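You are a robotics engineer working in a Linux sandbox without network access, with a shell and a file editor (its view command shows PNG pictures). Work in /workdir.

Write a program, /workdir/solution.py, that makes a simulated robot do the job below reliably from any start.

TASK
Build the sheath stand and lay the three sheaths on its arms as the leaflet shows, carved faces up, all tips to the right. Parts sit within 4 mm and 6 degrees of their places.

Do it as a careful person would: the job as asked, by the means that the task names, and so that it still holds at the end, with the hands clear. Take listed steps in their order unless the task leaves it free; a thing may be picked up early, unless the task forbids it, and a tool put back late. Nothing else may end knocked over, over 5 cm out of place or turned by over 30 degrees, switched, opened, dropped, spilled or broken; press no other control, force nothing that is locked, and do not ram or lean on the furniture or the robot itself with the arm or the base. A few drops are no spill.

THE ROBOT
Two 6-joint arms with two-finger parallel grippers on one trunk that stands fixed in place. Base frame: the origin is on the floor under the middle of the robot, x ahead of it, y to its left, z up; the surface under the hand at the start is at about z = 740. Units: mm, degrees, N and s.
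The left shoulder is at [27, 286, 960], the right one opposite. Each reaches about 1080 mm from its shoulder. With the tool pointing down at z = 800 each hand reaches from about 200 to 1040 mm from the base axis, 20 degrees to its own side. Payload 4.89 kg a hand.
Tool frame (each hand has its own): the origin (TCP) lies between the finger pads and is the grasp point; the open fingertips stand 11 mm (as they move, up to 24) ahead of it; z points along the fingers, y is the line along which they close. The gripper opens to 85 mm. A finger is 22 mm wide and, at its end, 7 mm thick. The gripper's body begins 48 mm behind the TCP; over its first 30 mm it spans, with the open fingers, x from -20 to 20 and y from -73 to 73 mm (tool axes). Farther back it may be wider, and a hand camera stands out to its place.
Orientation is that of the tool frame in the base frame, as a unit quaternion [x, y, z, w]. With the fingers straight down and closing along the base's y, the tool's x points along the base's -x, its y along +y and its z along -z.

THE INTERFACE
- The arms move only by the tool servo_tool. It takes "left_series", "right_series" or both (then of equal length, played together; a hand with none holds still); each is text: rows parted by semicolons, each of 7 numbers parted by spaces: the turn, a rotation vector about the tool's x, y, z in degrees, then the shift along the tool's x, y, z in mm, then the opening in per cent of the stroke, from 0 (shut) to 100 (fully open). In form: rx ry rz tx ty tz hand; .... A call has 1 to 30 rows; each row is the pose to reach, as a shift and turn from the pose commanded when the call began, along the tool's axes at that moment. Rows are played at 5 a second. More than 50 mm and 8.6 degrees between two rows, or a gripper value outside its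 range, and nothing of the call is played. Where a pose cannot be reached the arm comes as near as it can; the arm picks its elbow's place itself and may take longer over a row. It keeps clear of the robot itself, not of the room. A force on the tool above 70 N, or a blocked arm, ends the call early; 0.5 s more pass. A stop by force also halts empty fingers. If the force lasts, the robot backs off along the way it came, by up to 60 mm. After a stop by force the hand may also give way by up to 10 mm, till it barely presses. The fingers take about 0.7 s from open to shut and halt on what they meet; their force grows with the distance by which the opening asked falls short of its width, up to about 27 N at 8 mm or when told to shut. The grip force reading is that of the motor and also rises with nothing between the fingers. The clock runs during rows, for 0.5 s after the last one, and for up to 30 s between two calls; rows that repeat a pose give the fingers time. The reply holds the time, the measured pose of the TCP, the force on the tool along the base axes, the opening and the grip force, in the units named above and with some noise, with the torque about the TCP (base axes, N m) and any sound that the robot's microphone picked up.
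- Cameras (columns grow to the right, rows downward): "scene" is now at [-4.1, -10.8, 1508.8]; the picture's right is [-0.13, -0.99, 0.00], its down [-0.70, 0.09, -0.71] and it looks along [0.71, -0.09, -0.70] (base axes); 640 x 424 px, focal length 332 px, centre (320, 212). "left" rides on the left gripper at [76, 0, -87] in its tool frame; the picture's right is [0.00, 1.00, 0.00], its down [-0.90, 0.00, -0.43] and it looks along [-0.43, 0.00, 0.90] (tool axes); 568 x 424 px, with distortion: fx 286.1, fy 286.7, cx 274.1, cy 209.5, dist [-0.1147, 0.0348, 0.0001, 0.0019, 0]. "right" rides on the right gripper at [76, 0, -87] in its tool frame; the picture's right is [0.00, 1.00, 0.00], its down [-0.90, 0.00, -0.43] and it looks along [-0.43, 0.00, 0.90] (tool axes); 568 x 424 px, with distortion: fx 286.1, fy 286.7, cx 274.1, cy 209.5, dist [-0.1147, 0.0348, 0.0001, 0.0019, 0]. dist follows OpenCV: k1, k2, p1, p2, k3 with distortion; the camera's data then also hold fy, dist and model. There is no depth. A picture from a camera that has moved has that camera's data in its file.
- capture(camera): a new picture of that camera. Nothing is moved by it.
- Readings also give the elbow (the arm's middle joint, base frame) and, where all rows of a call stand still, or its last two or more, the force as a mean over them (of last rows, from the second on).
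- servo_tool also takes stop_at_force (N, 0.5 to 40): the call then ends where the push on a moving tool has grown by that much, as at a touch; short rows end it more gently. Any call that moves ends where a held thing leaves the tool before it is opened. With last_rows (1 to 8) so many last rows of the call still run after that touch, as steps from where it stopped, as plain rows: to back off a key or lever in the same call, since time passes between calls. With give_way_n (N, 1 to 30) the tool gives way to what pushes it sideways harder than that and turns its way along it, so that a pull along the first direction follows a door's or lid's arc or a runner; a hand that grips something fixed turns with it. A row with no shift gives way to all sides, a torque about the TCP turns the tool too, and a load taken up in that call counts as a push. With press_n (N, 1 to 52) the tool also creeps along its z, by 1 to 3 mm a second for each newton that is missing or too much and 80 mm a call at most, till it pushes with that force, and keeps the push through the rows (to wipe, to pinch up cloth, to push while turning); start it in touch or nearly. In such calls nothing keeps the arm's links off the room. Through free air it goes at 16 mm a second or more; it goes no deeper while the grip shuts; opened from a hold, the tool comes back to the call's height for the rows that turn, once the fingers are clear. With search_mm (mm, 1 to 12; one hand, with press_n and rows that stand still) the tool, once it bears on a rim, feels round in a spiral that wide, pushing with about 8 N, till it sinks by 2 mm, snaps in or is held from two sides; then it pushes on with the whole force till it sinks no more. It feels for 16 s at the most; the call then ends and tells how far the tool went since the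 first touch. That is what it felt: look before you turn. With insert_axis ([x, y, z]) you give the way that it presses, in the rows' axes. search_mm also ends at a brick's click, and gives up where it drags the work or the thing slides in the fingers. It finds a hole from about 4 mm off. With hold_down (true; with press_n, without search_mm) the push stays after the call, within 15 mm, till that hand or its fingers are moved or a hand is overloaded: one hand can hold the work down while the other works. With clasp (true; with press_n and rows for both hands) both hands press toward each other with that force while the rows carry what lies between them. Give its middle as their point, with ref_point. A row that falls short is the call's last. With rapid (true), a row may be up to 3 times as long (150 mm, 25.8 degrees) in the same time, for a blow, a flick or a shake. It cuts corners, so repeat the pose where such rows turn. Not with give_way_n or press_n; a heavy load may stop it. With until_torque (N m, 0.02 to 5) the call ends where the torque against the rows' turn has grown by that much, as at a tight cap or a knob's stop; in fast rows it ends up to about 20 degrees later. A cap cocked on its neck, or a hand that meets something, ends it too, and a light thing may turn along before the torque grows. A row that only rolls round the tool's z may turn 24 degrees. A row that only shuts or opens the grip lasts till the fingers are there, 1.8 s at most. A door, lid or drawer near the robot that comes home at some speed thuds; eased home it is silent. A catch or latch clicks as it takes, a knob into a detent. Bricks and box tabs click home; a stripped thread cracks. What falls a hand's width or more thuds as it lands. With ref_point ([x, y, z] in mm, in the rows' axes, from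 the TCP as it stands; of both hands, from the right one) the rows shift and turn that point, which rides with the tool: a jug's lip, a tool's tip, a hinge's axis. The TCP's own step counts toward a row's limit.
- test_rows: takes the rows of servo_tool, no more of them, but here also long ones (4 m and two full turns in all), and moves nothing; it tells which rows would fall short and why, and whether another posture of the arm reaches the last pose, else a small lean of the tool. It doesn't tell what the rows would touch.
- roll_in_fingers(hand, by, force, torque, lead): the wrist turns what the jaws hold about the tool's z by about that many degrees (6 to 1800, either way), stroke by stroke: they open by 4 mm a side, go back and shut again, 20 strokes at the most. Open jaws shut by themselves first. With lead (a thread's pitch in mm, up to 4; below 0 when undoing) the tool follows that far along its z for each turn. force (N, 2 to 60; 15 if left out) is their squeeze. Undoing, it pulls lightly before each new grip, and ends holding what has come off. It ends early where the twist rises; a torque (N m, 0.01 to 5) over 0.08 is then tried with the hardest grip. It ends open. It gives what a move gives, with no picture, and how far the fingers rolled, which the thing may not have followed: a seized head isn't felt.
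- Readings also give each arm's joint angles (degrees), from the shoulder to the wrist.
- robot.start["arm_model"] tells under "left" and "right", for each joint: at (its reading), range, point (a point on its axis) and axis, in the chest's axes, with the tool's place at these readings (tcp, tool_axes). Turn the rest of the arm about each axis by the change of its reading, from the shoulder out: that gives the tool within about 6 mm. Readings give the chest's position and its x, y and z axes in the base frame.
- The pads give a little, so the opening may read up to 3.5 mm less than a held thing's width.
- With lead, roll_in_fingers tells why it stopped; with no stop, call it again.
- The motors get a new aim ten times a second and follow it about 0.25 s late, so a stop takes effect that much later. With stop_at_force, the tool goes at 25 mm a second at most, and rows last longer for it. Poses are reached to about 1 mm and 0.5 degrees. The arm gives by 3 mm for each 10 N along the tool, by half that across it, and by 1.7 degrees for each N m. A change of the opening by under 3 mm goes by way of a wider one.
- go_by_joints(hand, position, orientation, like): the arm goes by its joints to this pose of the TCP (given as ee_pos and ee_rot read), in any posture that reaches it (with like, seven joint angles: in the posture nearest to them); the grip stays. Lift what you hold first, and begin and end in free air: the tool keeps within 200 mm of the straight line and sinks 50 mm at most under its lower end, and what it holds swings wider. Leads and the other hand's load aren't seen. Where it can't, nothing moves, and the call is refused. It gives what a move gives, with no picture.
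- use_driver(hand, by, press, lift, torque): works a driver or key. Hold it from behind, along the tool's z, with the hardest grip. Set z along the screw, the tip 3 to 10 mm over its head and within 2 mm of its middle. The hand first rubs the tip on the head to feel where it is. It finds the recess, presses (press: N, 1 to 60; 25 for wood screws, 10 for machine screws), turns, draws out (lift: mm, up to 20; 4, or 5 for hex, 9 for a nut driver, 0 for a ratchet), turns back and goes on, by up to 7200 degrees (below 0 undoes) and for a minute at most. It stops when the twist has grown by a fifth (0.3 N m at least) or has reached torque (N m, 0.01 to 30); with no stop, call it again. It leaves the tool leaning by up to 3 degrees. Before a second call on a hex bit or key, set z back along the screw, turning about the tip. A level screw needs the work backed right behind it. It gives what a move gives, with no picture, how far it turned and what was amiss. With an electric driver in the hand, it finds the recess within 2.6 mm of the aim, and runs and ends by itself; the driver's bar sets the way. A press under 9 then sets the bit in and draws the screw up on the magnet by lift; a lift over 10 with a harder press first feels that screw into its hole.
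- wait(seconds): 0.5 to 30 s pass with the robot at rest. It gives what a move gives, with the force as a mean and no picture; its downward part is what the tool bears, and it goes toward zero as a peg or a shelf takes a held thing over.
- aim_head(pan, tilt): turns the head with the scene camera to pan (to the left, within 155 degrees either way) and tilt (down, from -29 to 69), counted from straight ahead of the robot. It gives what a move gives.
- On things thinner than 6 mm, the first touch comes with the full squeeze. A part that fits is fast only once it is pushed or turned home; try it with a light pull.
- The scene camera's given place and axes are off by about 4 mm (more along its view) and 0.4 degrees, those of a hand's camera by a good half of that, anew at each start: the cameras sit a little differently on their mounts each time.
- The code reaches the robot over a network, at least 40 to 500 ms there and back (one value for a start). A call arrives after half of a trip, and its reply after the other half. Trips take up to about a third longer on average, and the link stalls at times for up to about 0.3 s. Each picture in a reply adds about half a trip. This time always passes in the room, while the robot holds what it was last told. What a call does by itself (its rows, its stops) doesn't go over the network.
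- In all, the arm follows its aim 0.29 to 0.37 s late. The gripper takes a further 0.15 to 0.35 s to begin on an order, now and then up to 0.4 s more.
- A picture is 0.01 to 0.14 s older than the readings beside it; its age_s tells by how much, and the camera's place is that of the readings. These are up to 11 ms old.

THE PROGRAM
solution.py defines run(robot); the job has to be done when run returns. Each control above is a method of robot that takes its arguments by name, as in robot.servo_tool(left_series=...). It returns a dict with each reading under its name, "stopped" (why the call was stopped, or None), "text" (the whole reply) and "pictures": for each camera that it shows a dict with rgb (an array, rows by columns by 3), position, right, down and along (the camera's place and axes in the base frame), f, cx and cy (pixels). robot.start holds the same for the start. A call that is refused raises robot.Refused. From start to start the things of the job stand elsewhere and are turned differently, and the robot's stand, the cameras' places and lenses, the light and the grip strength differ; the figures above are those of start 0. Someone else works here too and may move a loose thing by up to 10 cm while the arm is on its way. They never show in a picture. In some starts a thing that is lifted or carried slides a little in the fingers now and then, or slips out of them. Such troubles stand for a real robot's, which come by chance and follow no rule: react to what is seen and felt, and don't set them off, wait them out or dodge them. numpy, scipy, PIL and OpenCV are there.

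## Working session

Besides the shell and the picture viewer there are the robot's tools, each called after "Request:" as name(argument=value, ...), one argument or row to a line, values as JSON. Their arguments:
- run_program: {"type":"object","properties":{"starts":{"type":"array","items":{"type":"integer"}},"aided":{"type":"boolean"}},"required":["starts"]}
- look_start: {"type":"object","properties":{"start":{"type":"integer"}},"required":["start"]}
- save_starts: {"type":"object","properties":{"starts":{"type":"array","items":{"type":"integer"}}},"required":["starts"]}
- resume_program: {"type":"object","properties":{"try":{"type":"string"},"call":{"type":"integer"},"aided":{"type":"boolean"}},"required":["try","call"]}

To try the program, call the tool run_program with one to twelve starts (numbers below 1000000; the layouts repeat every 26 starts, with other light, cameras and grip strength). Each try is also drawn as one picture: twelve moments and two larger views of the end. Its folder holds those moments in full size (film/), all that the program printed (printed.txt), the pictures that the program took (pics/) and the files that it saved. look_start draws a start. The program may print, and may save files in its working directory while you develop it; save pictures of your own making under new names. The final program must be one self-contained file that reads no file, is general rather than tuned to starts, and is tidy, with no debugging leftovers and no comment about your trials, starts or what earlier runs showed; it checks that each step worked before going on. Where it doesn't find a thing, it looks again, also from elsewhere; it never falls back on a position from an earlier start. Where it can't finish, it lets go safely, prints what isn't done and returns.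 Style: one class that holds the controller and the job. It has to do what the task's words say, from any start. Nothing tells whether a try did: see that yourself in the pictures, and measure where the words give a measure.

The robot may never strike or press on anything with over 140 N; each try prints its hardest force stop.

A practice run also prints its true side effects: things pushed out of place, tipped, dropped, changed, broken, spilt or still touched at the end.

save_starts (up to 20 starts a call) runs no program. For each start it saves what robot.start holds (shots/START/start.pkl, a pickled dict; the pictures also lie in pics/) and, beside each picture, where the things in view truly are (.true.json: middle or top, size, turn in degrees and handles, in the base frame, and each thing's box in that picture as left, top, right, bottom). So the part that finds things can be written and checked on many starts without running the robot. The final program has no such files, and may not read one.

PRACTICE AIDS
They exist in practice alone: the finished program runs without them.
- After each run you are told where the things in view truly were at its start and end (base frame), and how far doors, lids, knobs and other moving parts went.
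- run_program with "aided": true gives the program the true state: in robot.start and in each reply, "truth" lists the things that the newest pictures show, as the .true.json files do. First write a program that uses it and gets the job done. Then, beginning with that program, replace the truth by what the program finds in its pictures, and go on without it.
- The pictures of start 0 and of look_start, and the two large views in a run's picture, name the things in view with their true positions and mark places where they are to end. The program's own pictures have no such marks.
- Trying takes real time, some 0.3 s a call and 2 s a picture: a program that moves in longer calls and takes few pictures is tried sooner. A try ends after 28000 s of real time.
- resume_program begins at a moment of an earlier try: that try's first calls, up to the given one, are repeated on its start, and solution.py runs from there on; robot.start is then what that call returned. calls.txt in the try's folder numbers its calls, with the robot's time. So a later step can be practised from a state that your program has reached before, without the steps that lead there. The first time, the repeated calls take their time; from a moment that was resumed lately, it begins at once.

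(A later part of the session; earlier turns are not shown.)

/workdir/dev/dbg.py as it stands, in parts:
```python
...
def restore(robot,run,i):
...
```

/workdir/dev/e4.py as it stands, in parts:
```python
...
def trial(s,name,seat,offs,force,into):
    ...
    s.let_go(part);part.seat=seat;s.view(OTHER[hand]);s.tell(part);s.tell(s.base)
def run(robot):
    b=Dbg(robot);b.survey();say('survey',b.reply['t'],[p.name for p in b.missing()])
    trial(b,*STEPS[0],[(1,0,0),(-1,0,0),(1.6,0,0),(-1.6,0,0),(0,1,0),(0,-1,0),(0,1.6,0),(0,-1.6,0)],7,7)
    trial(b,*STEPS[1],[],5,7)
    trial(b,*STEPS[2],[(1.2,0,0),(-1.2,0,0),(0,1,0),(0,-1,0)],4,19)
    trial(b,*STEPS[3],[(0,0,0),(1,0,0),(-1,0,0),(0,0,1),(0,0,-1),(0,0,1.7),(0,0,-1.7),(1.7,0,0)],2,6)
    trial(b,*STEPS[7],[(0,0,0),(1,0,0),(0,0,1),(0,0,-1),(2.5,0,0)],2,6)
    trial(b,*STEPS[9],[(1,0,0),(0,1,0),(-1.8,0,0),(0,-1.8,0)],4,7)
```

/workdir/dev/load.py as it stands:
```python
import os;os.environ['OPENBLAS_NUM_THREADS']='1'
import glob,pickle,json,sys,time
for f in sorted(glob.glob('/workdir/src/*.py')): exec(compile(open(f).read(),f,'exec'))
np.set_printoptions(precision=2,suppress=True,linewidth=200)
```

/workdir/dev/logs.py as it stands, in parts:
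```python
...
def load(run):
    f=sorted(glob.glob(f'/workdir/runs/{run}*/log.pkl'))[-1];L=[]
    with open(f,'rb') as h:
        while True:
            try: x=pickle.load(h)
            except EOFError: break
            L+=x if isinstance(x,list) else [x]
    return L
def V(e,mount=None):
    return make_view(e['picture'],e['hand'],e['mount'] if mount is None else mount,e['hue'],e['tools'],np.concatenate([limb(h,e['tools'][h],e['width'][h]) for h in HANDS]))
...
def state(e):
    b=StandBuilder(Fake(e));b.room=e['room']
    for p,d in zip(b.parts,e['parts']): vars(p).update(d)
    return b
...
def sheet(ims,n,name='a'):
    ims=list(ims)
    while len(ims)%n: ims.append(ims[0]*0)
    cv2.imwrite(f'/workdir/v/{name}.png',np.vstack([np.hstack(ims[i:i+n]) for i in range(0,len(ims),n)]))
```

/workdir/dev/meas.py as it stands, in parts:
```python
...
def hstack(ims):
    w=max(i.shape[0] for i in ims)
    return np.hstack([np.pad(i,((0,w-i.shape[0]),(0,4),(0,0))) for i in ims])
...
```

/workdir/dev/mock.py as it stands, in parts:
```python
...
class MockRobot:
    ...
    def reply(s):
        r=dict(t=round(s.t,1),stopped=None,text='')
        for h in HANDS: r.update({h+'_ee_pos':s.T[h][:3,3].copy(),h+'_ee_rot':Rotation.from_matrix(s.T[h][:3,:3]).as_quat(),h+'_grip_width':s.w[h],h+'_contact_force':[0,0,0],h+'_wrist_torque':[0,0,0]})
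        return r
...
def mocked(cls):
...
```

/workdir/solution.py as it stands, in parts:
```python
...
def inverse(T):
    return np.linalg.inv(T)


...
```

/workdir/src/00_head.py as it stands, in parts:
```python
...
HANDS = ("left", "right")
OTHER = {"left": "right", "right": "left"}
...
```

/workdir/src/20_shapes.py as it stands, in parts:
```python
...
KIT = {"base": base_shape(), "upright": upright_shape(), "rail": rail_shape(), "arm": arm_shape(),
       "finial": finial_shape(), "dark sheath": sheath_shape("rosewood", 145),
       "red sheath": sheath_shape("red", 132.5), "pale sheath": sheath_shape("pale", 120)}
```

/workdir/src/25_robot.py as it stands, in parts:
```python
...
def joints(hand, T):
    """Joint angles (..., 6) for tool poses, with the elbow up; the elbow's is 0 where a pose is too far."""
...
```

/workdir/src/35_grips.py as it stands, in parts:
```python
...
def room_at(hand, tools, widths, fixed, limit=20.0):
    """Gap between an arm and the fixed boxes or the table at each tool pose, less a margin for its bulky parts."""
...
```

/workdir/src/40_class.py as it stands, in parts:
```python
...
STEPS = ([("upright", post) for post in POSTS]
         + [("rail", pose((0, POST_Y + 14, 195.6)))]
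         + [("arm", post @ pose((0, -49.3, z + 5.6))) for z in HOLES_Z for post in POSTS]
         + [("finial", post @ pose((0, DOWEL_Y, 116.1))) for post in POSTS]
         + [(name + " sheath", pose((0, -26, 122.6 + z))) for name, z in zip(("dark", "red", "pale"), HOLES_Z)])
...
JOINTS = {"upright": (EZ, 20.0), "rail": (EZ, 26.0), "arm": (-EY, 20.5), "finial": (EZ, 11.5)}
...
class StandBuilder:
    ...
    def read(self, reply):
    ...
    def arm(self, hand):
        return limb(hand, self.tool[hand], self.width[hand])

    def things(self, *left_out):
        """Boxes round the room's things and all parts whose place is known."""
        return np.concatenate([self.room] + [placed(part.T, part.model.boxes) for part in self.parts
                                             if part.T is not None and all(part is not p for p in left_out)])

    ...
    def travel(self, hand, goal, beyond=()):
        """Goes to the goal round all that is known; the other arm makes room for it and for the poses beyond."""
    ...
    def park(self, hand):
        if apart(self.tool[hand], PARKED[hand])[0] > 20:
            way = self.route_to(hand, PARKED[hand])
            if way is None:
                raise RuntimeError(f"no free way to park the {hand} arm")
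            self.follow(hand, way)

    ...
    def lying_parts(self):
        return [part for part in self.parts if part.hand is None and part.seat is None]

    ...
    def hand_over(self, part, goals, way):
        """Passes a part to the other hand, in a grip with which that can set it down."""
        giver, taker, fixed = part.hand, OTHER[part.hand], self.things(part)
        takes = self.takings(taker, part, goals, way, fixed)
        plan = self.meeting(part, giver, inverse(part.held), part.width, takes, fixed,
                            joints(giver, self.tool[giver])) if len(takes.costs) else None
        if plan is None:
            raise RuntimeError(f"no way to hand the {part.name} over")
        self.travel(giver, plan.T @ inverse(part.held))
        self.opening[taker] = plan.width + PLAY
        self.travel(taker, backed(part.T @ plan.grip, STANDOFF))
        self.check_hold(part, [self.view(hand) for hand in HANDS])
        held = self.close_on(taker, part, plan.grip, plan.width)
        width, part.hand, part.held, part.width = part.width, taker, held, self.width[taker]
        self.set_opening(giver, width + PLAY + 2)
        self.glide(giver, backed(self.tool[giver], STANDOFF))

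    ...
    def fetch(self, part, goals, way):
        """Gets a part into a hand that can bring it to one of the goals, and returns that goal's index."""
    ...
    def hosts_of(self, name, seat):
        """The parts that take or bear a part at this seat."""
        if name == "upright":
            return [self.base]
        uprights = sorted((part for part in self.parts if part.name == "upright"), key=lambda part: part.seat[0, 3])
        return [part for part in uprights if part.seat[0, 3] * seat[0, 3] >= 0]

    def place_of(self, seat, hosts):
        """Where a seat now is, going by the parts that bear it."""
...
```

```bash
cd /workdir && ls v pics start0 start0/pics runs/011_start2 | head -100; cat runs/011_start2/printed.txt | head -70; tail -30 runs/011_start2/calls.txt
```

```text
pics:

runs/011_start2:
calls.txt
film
film.png
log.pkl
pics
printed.txt
solution.py

start0:
pics

start0/pics:
000_left.json
000_left.png
000_right.json
000_right.png
000_scene.json
000_scene.png

v:
a.png
b.png
survey 29.3 []
 align [0.72 0.76 0.66 0.76 0.78] hold [-0.3  -0.7  -0.05] [-0.2   0.01 -0.43] seat [ 0.34 -0.28 -0.01] [ 0.   -0.   -0.01]
PROBE upright [1 0 0] from [ 0.77  0.   22.85] [-0.19  0.16  0.08] to [ 0.7   0.   18.87] STOP dF [-0.27 -0.46 -0.14] 92.8
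 align [0.72 0.75 0.66 0.8  0.78] hold [ 0.91  0.29 -0.85] [-0.28  0.62  0.05] seat [-0.09  0.01 -0.01] [ 0. -0. -0.]
PROBE upright [-1  0  0] from [-0.67 -0.01 21.93] [ 0.19 -0.13  0.32] to [-0.8   0.39 12.63] free dF [-0.08 -0.16 -0.09] 104.4
 align [0.76 0.74 0.65 0.79 0.78] hold [-0.88 -0.37  0.12] [ 0.01 -0.25 -0.11] seat [ 0.08  0.11 -0.01] [ 0.01 -0.    0.  ]
PROBE upright [1.6 0.  0. ] from [ 1.73  0.1  22.82] [ 0.05 -0.37 -0.22] to [ 1.61  0.18 21.66] STOP dF [ 0.05 -0.34  1.55] 118.4
 align [0.77 0.75 0.66 0.8  0.78] hold [-0.01 -0.01  0.24] [-0.02  0.06  0.08] seat [-0.01 -0.17 -0.01] [ 0.   -0.    0.01]
PROBE upright [-1.6  0.   0. ] from [-1.56 -1.21 23.2 ] [-0.28 -0.13 -0.2 ] to [-0.83 -0.54 14.62] free dF [0.47 0.21 1.44] 135.4
 align [0.76 0.75 0.66 0.77 0.79] hold [-0.11  0.15  0.21] [-0.09 -0.25  0.02] seat [-0.29 -0.45 -0.01] [ 0.   -0.    0.09]
PROBE upright [0 1 0] from [-0.66  0.52 22.11] [-0.25  0.12  0.14] to [-0.85 -0.09 19.09] STOP dF [ 0.64 -1.26  0.45] 148.1
 align [0.76 0.74 0.65 0.79 0.78] hold [0.36 0.12 0.01] [ 0.07 -0.08  0.08] seat [ 0.    0.06 -0.01] [ 0.   -0.   -0.03]
PROBE upright [ 0 -1  0] from [ 0.13 -0.97 22.82] [-0.21 -0.09  0.07] to [ 0.11 -0.68 12.92] free dF [-0.16  0.71 -0.49] 162.6
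 align [0.75 0.75 0.67 0.79 0.78] hold [ 0.21  0.04 -0.67] [-0.06  0.56 -0.01] seat [-0.24 -0.89 -0.01] [ 0.   -0.    0.25]
PROBE upright [0.  1.6 0. ] from [ 0.38  1.2  22.  ] [-0.56 -0.01 -0.26] to [ 0.03 -0.01 12.8 ] free dF [-0.38 -2.06  0.47] 174.4
 align [0.77 0.75 0.65 0.79 0.78] hold [-0.3   0.24  0.03] [0.01 0.   0.07] seat [ 0.11  0.29 -0.01] [ 0.  -0.  -0.1]
PROBE upright [ 0.  -1.6  0. ] from [ 0.99 -1.39 22.44] [-0.11 -0.47 -0.06] to [ 1.03 -2.2  21.38] STOP dF [0.29 0.18 1.93] 191.3
 align [0.75 0.74 0.66 0.8  0.78] hold [ 0.38 -0.19 -0.4 ] [-0.03  0.06 -0.07] seat [-0.04  0.01 -0.01] [ 0.   -0.   -0.01]
PROBE upright [0. 0. 0.] from [-0.02 -0.05 22.17] [0.09 0.07 0.06] to [-1.    0.3   1.71] free dF [-0.09 -0.36  4.9 ] 205.9
   truth stand upright [929.0, 47.0, 861.0] -94.0 0 mine [927.87  47.34 862.64] [  0.12  -0.06 -93.12]
   truth stand base [896.0, -26.0, 754.0] -93.0 0 mine [895.61 -26.9  753.96] [ -0.01  -0.04 -93.19]
Traceback (most recent call last):
  File "solution.py", line 1402, in run
    trial(b,*STEPS[1],[],5,7)
    ~~~~~^^^^^^^^^^^^^^^^^^^^
  File "solution.py", line 1387, in trial
    part,seat,hosts,tip=prepare(s,name,seat);axis,depth=JOINTS[name];hand=part.hand;out=s.base.T[:3,:3]@axis
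                        ~~~~~~~^^^^^^^^^^^^^
  File "solution.py", line 1365, in prepare
    k=s.fetch(part,goals,way);seat=seat@part.model.twins[k];hand=part.hand
  File "solution.py", line 1275, in fetch
    self.hand_over(part, goals, way)
    ~~~~~~~~~~~~~~^^^^^^^^^^^^^^^^^^
  File "solution.py", line 1254, in hand_over
    self.travel(taker, backed(part.T @ plan.grip, STANDOFF))
    ~~~~~~~~~~~^^^^^^^^^^^^^^^^^^^^^^^^^^^^^^^^^^^^^^^^^^^^^
  File "solution.py", line 968, in travel
    raise RuntimeError(f"no free way for the {hand} arm")
RuntimeError: no free way for the right arm
91 177.7 s servo_tool
92 178.1 s capture
93 178.8 s capture
94 180.8 s servo_tool
95 182.2 s servo_tool
96 183.6 s servo_tool
97 185.1 s servo_tool
98 186.4 s servo_tool
99 187.9 s wait
100 189.9 s servo_tool
101 191.3 s wait
102 192.8 s servo_tool
103 194.2 s servo_tool
104 194.6 s capture
105 195.2 s capture
106 197.2 s servo_tool
107 198.6 s servo_tool
108 200.1 s wait
109 204.5 s servo_tool
110 205.9 s wait
111 208.3 s servo_tool
112 210.3 s servo_tool
113 210.7 s capture
114 221.4 s servo_tool
115 221.7 s capture
116 224.4 s servo_tool
117 226.9 s servo_tool
118 229.3 s servo_tool
119 231.1 s servo_tool
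120 236.1 s servo_tool
```

View /workdir/start0/pics/000_scene.png

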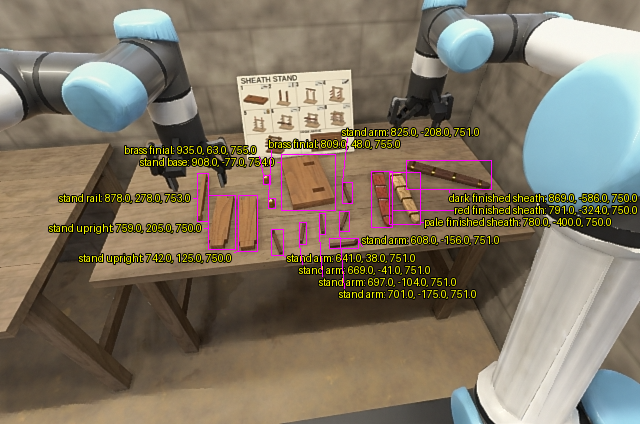

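```bash
cd /workdir && cat > dev/t.py <<'EOF'
exec(open('/workdir/dev/logs.py').read())
exec(open('/workdir/dev/mock.py').read())
L=load('011');print(len(L),[round(e['t']) for e in L])
e=L[-1]
r=MockRobot(2);r.T={h:e['tools'][h].copy() for h in HANDS};r.w=dict(e['width']);r.start=r.reply()
b=mocked(StandBuilder)(r,2);b.room=e['room'];b.zone=e['zone']
for p,d in zip(b.parts,e['parts']): vars(p).update(d)
name,seat=STEPS[1]
axis,depth=JOINTS[name];hosts=b.hosts_of(name,seat)
out=b.base.T[:3,:3]@axis;way=np.array([out*depth,out*(depth+20)])
part=[p for p in b.lying_parts() if p.name==name][0]
goals=b.place_of(seat,hosts)@KIT[name].twins
t=time.time()
try: b.fetch(part,goals,way)
except RuntimeError as x: print(x)
print(time.time()-t)
for h in HANDS: print(h,b.tool[h][:3,3],b.tool[h][:3,2],joints(h,b.tool[h]),room_at(h,b.tool[h][None],[b.width[h]],np.concatenate([b.things(part),b.arm(OTHER[h])])))
EOF
python3 dev/t.py; cat dev/m1.py
```

```text
29 [4, 4, 10, 10, 18, 18, 24, 29, 63, 83, 83, 96, 96, 108, 108, 121, 121, 139, 139, 151, 151, 166, 166, 178, 178, 194, 194, 210, 221]
no free way for the right arm
4.683255434036255
left [746.4   98.63 892.77] [-0.21 -0.47 -0.86] [  5.65  43.55  68.84 101.79  60.77 137.7 ] [20.]
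right [859.7 -25.5 915.8] [ 0.18  0.53 -0.83] [  9.71  50.92  60.46 129.31  60.3   36.96] [20.]
exec(open('dev/meas.py').read())
L=[l[1] for l in pickle.load(open('runs/006_start23/log.pkl','rb'))]
c=L[7]
K=np.array([[c['f'],0,c['cx']],[0,c['fy'],c['cy']],[0,0,1]])
im=np.ascontiguousarray(c['rgb'][:,:,::-1])
pts=np.array([[366.5,155.5],[180.5,155.5],[180.5,259.5],[366.5,259.5]],'f4')
g=cv2.cvtColor(im,cv2.COLOR_BGR2GRAY)
pts=cv2.cornerSubPix(g,pts.reshape(-1,1,2).copy(),(3,3),(-1,-1),(3,30,.01))[:,0];print(pts)
u=cv2.undistortPoints(pts.reshape(-1,1,2).copy(),K,np.array(c['dist']))[:,0]
H=cv2.getPerspectiveTransform(np.array([[-125,-70],[125,-70],[125,70],[-125,70]],'f4'),u)
cc=dict(c,position=np.zeros(3),right=[1,0,0],down=[0,1,0],along=[0,0,1])
a=[rect(cc,H[:,2],H[:,0],H[:,1],(-160,160),(-80,80),5)]
o=np.array([559,-130.7,949.7])
a.append(hstack([rect(L[0],o,[-1,0,0],Z,(-70,120),(-40,200),2.5,1.6)]+[rect(L[k],o,[-1,0,0],Z,(-85,85),(-40,200),2.5,1.6) for k in (2,4,5)]))
cv2.imwrite('v/a.png',stack(a))
```

```bash
cd /workdir && python3 - <<'EOF'
import re
p='src/40_class.py';s=open(p).read()
s=s.replace('''        self.travel(giver, plan.T @ inverse(part.held))
''','''        self.park(taker)
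        self.travel(giver, plan.T @ inverse(part.held))
''')
open(p,'w').write(s)
p='dev/e4.py';s=open(p).read()
i=s.index('def run(robot)')
s=s[:i]+'''def run(robot):
    b=restore(robot,'011',27)
    trial(b,*STEPS[1],[],5,7)
    trial(b,*STEPS[2],[(1.2,0,0),(0,1,0),(0,-1,0)],4,19)
    trial(b,*STEPS[3],[(0,0,0),(1,0,0),(0,0,1),(0,0,-1),(0,0,1.7),(0,0,-1.7),(1.7,0,0)],2,6)
    trial(b,*STEPS[7],[(0,0,0),(0,0,1),(0,0,-1),(2.5,0,0)],2,6)
    trial(b,*STEPS[9],[(1,0,0),(-1.8,0,0),(0,-1.8,0)],4,7)
'''
open(p,'w').write(s)
EOF
python3 dev/t.py; cat src/*.py dev/dbg.py dev/e4.py > solution.py
```

```text
29 [4, 4, 10, 10, 18, 18, 24, 29, 63, 83, 83, 96, 96, 108, 108, 121, 121, 139, 139, 151, 151, 166, 166, 178, 178, 194, 194, 210, 221]
3.5230462551116943
left [758.87 126.84 944.23] [-0.21 -0.47 -0.86] [  3.45  41.75  63.77  93.72  61.19 135.23] [20.]
right [689.79 128.92 876.34] [ 0.86  0.32 -0.39] [  35.98   55.84   89.04  211.4   104.31 -105.47] [20.]
```

Request:
resume_program(
  try="011_start2",
  call=113,
  aided=true,
)

```text
start 2: the program crashed; ended at 484 s after 136 calls; force stops 0; side effects: st rail is still touched; picture: runs/012_start2/film.png
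truly, at the start (base frame, mm): stand base middle [896.0, -27.0, 754.0], turned -93.0 degrees; stand upright middle [739.0, 219.0, 750.0], turned 97.0 degrees; brass finial middle [1004.0, 246.0, 755.0], turned 167.0 degrees; stand arm middle [646.0, 144.0, 751.0], turned -73.0 degrees; stand arm middle [760.0, 131.0, 751.0], turned -100.0 degrees; stand arm middle [759.0, 74.0, 751.0], turned -105.0 degrees; stand upright middle [755.0, 344.0, 750.0], turned 100.0 degrees; brass finial middle [940.0, 220.0, 755.0], turned 13.0 degrees; stand arm middle [712.0, 9.0, 751.0], turned -69.0 degrees; stand arm middle [745.0, -85.0, 751.0], turned -79.0 degrees; stand arm middle [720.0, -156.0, 751.0], turned 63.0 degrees; stand rail middle [720.0, 494.0, 753.0], turned -37.0 degrees; dark finished sheath middle [951.0, -389.0, 750.0], turned -3.0 degrees; red finished sheath middle [761.0, -226.0, 750.0], turned -176.0 degrees; pale finished sheath middle [855.0, -316.0, 750.0], turned 180.0 degrees
truly, at the end (base frame, mm): stand base middle [896.0, -26.0, 754.0], turned -93.0 degrees; stand upright middle [928.0, 47.0, 861.0], turned -93.0 degrees; brass finial middle [1004.0, 246.0, 755.0], turned 167.0 degrees; stand arm middle [646.0, 144.0, 751.0], turned -73.0 degrees; stand arm middle [760.0, 131.0, 751.0], turned -100.0 degrees; stand arm middle [759.0, 74.0, 751.0], turned -105.0 degrees; stand upright middle [919.0, -103.0, 861.0], turned -93.0 degrees; brass finial middle [940.0, 220.0, 755.0], turned 13.0 degrees; stand arm middle [712.0, 9.0, 751.0], turned -69.0 degrees; stand arm middle [745.0, -85.0, 751.0], turned -79.0 degrees; stand arm middle [720.0, -156.0, 751.0], turned 63.0 degrees; stand rail middle [936.0, -29.0, 981.0], turned 86.0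 degrees; dark finished sheath middle [951.0, -389.0, 750.0], turned -3.0 degrees; red finished sheath middle [761.0, -226.0, 750.0], turned -176.0 degrees; pale finished sheath middle [855.0, -316.0, 750.0], turned 180.0 degrees; stand leaflet middle [1133.0, -19.0, 873.0], turned -81.0 degrees
[ 0.3   0.12 -0.2 ] [ 0.09 -0.07  0.04] seat [ 0.06  0.02 -0.01] [0.   0.   0.03]
PROBE rail [0 1 0] from [-0.02  0.77 28.28] [-0.12  0.03 -0.18] to [ 0.13  0.15 12.75] STOP dF [-0.12  0.48  1.77] 376.8
 align [0.6  0.56 0.4  0.63 0.59 0.58] hold [-0.2   0.16  0.97] [ 0.11  0.24 -0.02] seat [ 0.01 -0.1  -0.01] [ 0.    0.   -0.05]
PROBE rail [ 0 -1  0] from [ 0.15 -0.66 28.81] [ 0.39  0.02 -0.32] to [ 0.38 -0.93 12.18] STOP dF [ 0.01 -0.22  0.95] 392.4
 align [0.61 0.55 0.4  0.64 0.58 0.59] hold [-0.11  0.17 -0.26] [ 0.1   0.06 -0.14] seat [-0.03 -0.03 -0.01] [0. 0. 0.]
PROBE rail [0. 0. 0.] from [-0.12  0.23 28.1 ] [-0.02  0.01 -0.44] to [ 0.05  0.12 12.16] STOP dF [-0.21  0.38  0.88] 407.4
 align [0.63 0.58 0.4  0.66 0.59 0.56] hold [0.04 0.02 0.48] [ 0.09  0.25 -0.06] seat [ 0.12 -0.09 -0.  ] [ 0.    0.   -0.09]
PROBE rail [0. 0. 0.] from [ 0.06 -0.18 28.44] [ 0.3  -0.01 -0.14] to [ 0.2   0.   12.21] STOP dF [-0.52  0.1   0.77] 426.5
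 align [0.63 0.58 0.4  0.67 0.58 0.59] hold [0.06 0.   0.07] [ 0.07  0.   -0.14] seat [-0.05  0.04 -0.01] [0.   0.   0.01]
PROBE rail [0.8 0.  0. ] from [ 1.1  -0.29 29.09] [-0.33  0.13  0.41] to [ 1.02 -0.6  25.29] STOP dF [0.11 0.19 0.77] 438.1
 align [0.65 0.56 0.4  0.69 0.58 0.59] hold [0.36 0.07 0.14] [ 0.12  0.02 -0.09] seat [ 0.03 -0.01 -0.01] [0.   0.   0.01]
PROBE rail [-0.8  0.   0. ] from [-0.71 -0.3  28.17] [-0.39  0.2  -0.01] to [-0.03 -0.2  23.67] STOP dF [-0.15 -0.07  1.47] 450.9
 align [0.61 0.57 0.4  0.67 0.58 0.58] hold [-0.39 -0.08 -0.06] [0.11 0.37 0.38] seat [ 0.03 -0.08 -0.  ] [0.   0.   0.01]
PROBE rail [0.  0.8 0. ] from [ 0.23  1.17 28.12] [0.04 0.18 0.19] to [ 0.27  0.27 12.22] STOP dF [0.03 0.11 0.52] 468.0
 align [0.65 0.56 0.4  0.68 0.58 0.6 ] hold [ 0.18 -0.05 -0.16] [ 0.02 -0.26 -0.1 ] seat [-0.06  0.01 -0.  ] [ 0.    0.   -0.01]
PROBE rail [ 0.  -0.8  0. ] from [-0.04 -0.95 28.69] [-0.08 -0.   -0.06] to [-0.26 -0.67 12.09] STOP dF [-0.02  0.21  0.61] 481.4
Traceback (most recent call last):
  File "solution.py", line 1403, in run
    trial(b,*STEPS[2],[(1.2,0,0),(0,1,0),(0,-1,0)],4,19)
    ~~~~~^^^^^^^^^^^^^^^^^^^^^^^^^^^^^^^^^^^^^^^^^^^^^^^
  File "solution.py", line 1398, in trial
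    else: raise RuntimeError('not in')
          ^^^^^^^^^^^^^^^^^^^^^^^^^^^^
RuntimeError: not in
```

```bash
cd /workdir && head -20 runs/012_start2/printed.txt | cut -c1-220; ls runs/012_start2/film runs/*/pics | head -60; cat > dev/t.py <<'EOF'
exec(open('/workdir/dev/logs.py').read())
L=load('012');print(len(L),[(round(e['t']),e['hand'][0]) for e in L])
ims=[]
for e in L[-2:]:
    v=V(e);b=state(e);ims.append(cv2.resize(v.rgb[:,:,::-1],None,fx=1.6,fy=1.6,interpolation=cv2.INTER_CUBIC))
sheet(ims,2)
EOF
python3 dev/t.py
```

```text
 align [0.78 0.82 0.61 0.81 0.81] hold [-1.33 -0.41  0.27] [-0.07 -0.05 -0.14] seat [-1.36 -0.01  0.  ] [ 0.   -0.   -0.13]
PROBE upright [0. 0. 0.] from [ 0.48  0.72 22.2 ] [0.03 0.02 0.29] to [-0.02  0.5   1.3 ] STOP dF [1.04 0.4  1.41] 281.7
   truth stand upright [920.0, -103.0, 861.0] -93.0 0 mine [ 919.87 -101.97  862.31] [  0.04  -0.05 -93.03]
   truth stand base [896.0, -26.0, 754.0] -93.0 0 mine [895.87 -25.49 753.96] [ -0.01  -0.04 -93.32]
 align [0.61 0.67 0.29 0.63 0.58 0.57] hold [-0.51  0.1   0.47] [ 0.09 -0.78  0.06] seat [ 1.38 -0.3  -0.01] [ 0.    0.   -0.22]
PROBE rail [1.2 0.  0. ] from [ 1.52  0.44 28.21] [ 0.17  0.2  -0.17] to [ 1.62  0.4  25.77] STOP dF [ 0.05 -0.18  0.83] 361.8
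 align [0.58 0.56 0.4  0.61 0.59 0.58] hold [ 0.3   0.12 -0.2 ] [ 0.09 -0.07  0.04] seat [ 0.06  0.02 -0.01] [0.   0.   0.03]
PROBE rail [0 1 0] from [-0.02  0.77 28.28] [-0.12  0.03 -0.18] to [ 0.13  0.15 12.75] STOP dF [-0.12  0.48  1.77] 376.8
 align [0.6  0.56 0.4  0.63 0.59 0.58] hold [-0.2   0.16  0.97] [ 0.11  0.24 -0.02] seat [ 0.01 -0.1  -0.01] [ 0.    0.   -0.05]
PROBE rail [ 0 -1  0] from [ 0.15 -0.66 28.81] [ 0.39  0.02 -0.32] to [ 0.38 -0.93 12.18] STOP dF [ 0.01 -0.22  0.95] 392.4
 align [0.61 0.55 0.4  0.64 0.58 0.59] hold [-0.11  0.17 -0.26] [ 0.1   0.06 -0.14] seat [-0.03 -0.03 -0.01] [0. 0. 0.]
PROBE rail [0. 0. 0.] from [-0.12  0.23 28.1 ] [-0.02  0.01 -0.44] to [ 0.05  0.12 12.16] STOP dF [-0.21  0.38  0.88] 407.4
 align [0.63 0.58 0.4  0.66 0.59 0.56] hold [0.04 0.02 0.48] [ 0.09  0.25 -0.06] seat [ 0.12 -0.09 -0.  ] [ 0.    0.   -0.09]
PROBE rail [0. 0. 0.] from [ 0.06 -0.18 28.44] [ 0.3  -0.01 -0.14] to [ 0.2   0.   12.21] STOP dF [-0.52  0.1   0.77] 426.5
 align [0.63 0.58 0.4  0.67 0.58 0.59] hold [0.06 0.   0.07] [ 0.07  0.   -0.14] seat [-0.05  0.04 -0.01] [0.   0.   0.01]
PROBE rail [0.8 0.  0. ] from [ 1.1  -0.29 29.09] [-0.33  0.13  0.41] to [ 1.02 -0.6  25.29] STOP dF [0.11 0.19 0.77] 438.1
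 align [0.65 0.56 0.4  0.69 0.58 0.59] hold [0.36 0.07 0.14] [ 0.12  0.02 -0.09] seat [ 0.03 -0.01 -0.01] [0.   0.   0.01]
PROBE rail [-0.8  0.   0. ] from [-0.71 -0.3  28.17] [-0.39  0.2  -0.01] to [-0.03 -0.2  23.67] STOP dF [-0.15 -0.07  1.47] 450.9
 align [0.61 0.57 0.4  0.67 0.58 0.58] hold [-0.39 -0.08 -0.06] [0.11 0.37 0.38] seat [ 0.03 -0.08 -0.  ] [0.   0.   0.01]
PROBE rail [0.  0.8 0. ] from [ 0.23  1.17 28.12] [0.04 0.18 0.19] to [ 0.27  0.27 12.22] STOP dF [0.03 0.11 0.52] 468.0
runs/003_start1/pics:
000_left.json
000_left.png
000_right.json
000_right.png
000_scene.json
000_scene.png

runs/004_start2/pics:
000_left.json
000_left.png
000_right.json
000_right.png
000_scene.json
000_scene.png
005_right.json
005_right.png
007_right.json
007_right.png
009_right.json
009_right.png
012_right.json
012_right.png
014_right.json
014_right.png
016_right.json
016_right.png
019_right.json
019_right.png
023_right.json
023_right.png
025_right.json
025_right.png
028_right.json
028_right.png
030_right.json
030_right.png
035_left.json
035_left.png
038_left.json
038_left.png
040_left.json
040_left.png
043_left.json
043_left.png
045_left.json
045_left.png
048_left.json
048_left.png

runs/005_start2/pics:
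000_left.json
000_left.png
000_right.json
000_right.png
000_scene.json
000_scene.png
005_right.json
005_right.png
007_right.json
27 [(215, 'l'), (241, 'l'), (241, 'r'), (266, 'l'), (266, 'r'), (286, 'l'), (298, 'l'), (322, 'l'), (322, 'r'), (350, 'l'), (350, 'r'), (365, 'l'), (365, 'r'), (380, 'l'), (380, 'r'), (396, 'l'), (396, 'r'), (411, 'l'), (411, 'r'), (430, 'l'), (430, 'r'), (441, 'l'), (441, 'r'), (454, 'l'), (454, 'r'), (472, 'l'), (472, 'r')]
```

View /workdir/v/a.png

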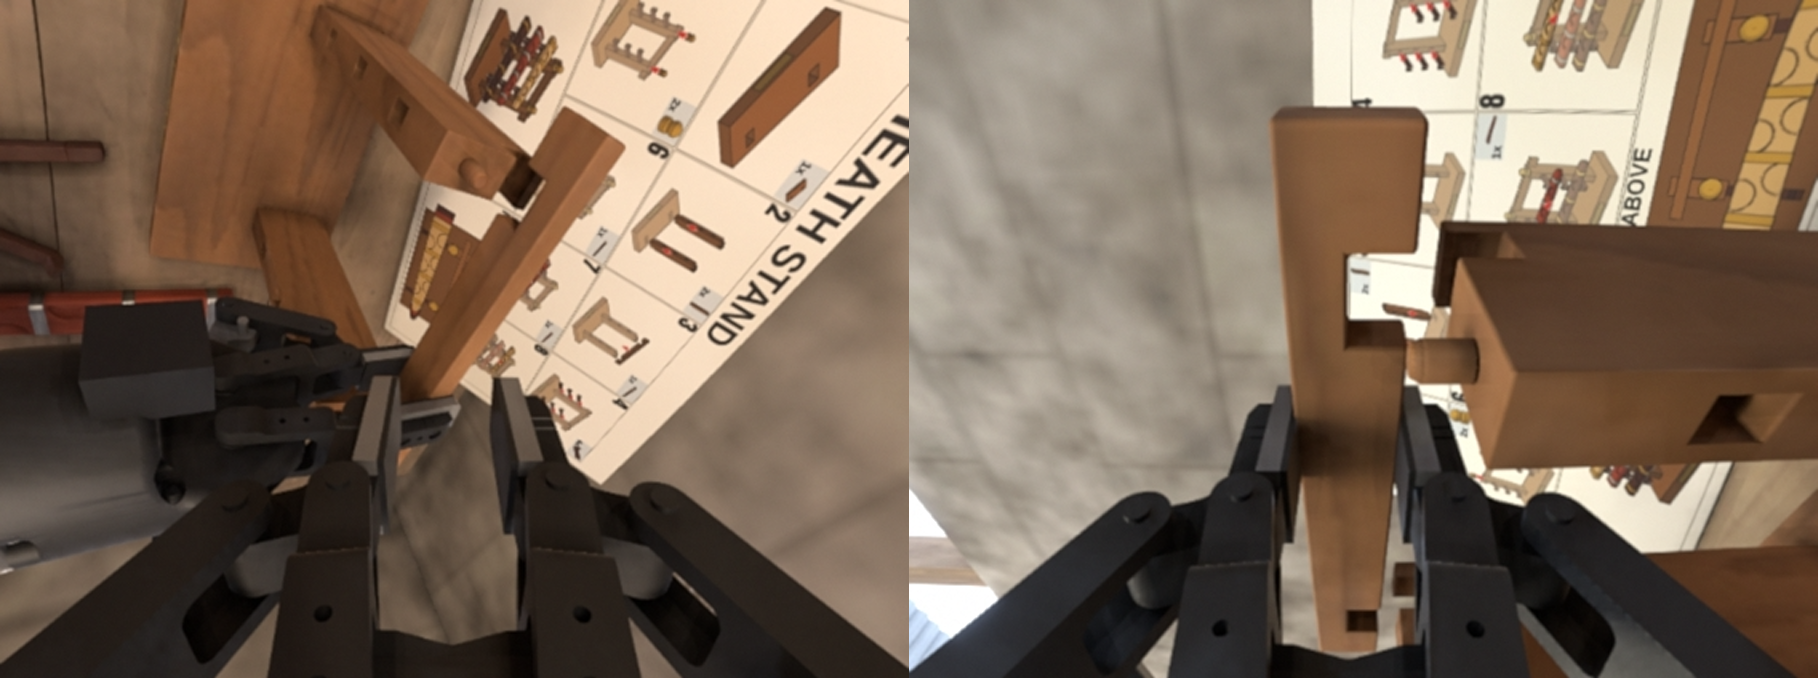

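```bash
cd /workdir && ls runs/003_start1 runs/004_start2 runs/005_start2 runs/006_start23 | head -50; cat > dev/t.py <<'EOF'
import cv2,glob,numpy as np
fs=sorted(glob.glob('/workdir/runs/004_start2/pics/0*[lt].png'))+sorted(glob.glob('/workdir/runs/005_start2/pics/0*[t].png'))
ims=[]
for f in fs:
    im=cv2.resize(cv2.imread(f),(284,212),interpolation=cv2.INTER_AREA);cv2.putText(im,f.split('/')[3][:3]+' '+f.split('/')[-1][:5],(2,15),0,.5,(0,255,0),1);ims.append(im)
while len(ims)%7: ims.append(ims[0]*0)
cv2.imwrite('/workdir/v/a.png',np.vstack([np.hstack(ims[i:i+7]) for i in range(0,len(ims),7)]))
EOF
python3 dev/t.py
```

```text
runs/003_start1:
pics

runs/004_start2:
calls.txt
film
film.png
log.pkl
pics
printed.txt
solution.py

runs/005_start2:
calls.txt
film
film.png
log.pkl
pics
printed.txt
solution.py

runs/006_start23:
calls.txt
film
film.png
log.pkl
pics
printed.txt
solution.py
```

View /workdir/v/a.png

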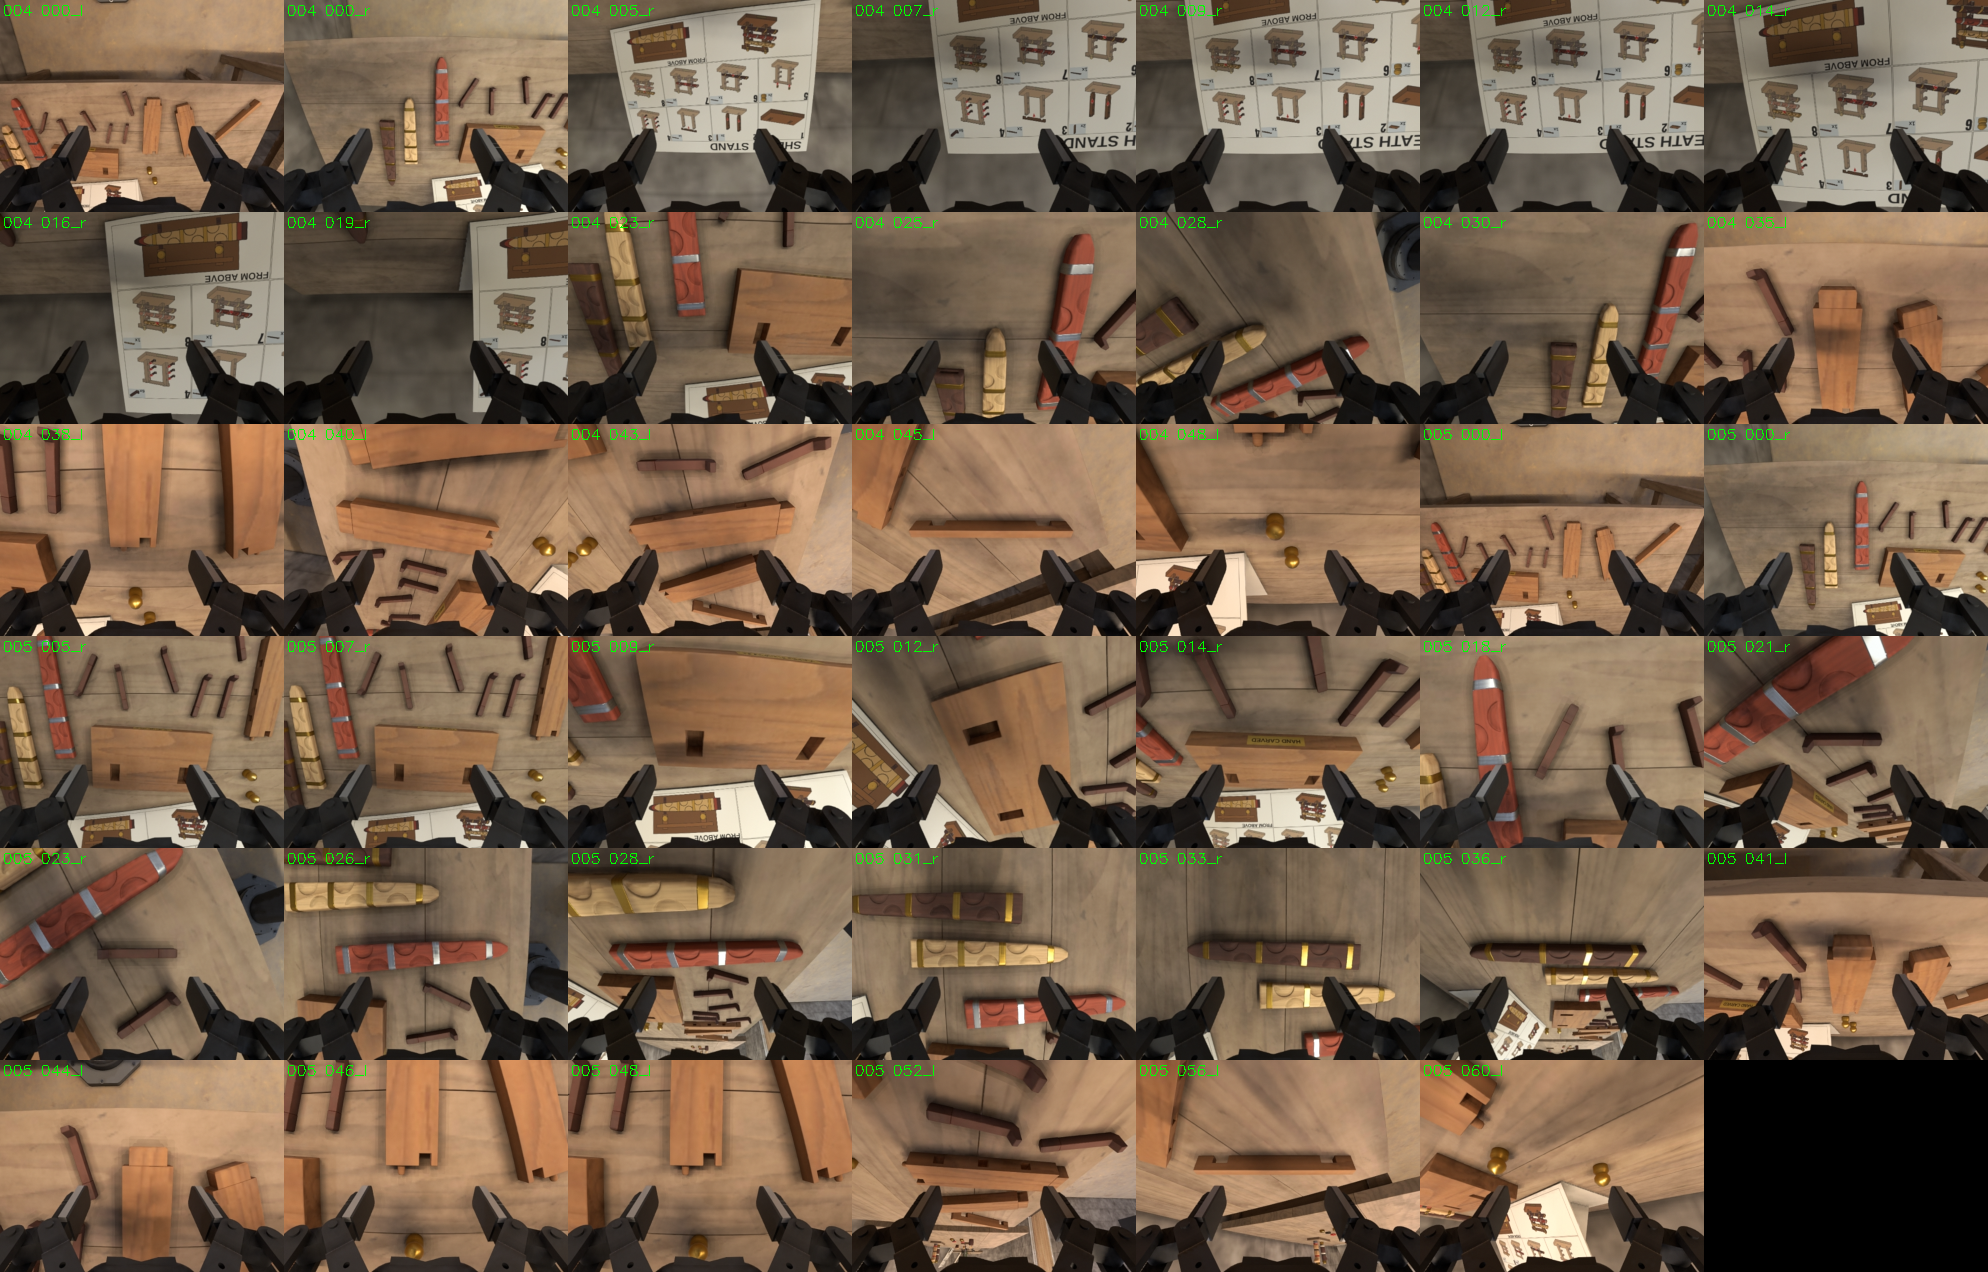

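```bash
cd /workdir && cat > dev/t.py <<'EOF'
import cv2,glob,numpy as np
def c(f,x0,y0,x1,y1,s=5,g=2.0):
    im=cv2.imread('/workdir/runs/'+f)[y0:y1,x0:x1][::-1,::-1]
    return cv2.resize(np.clip(im*g,0,255).astype('u1'),None,fx=s,fy=s,interpolation=cv2.INTER_CUBIC)
a=[c('004_start2/pics/007_right.png',180,50,560,270),c('004_start2/pics/014_right.png',188,0,568,220)]
cv2.imwrite('/workdir/v/a.png',np.vstack(a))
EOF
python3 dev/t.py
```

```text
(no output)
```

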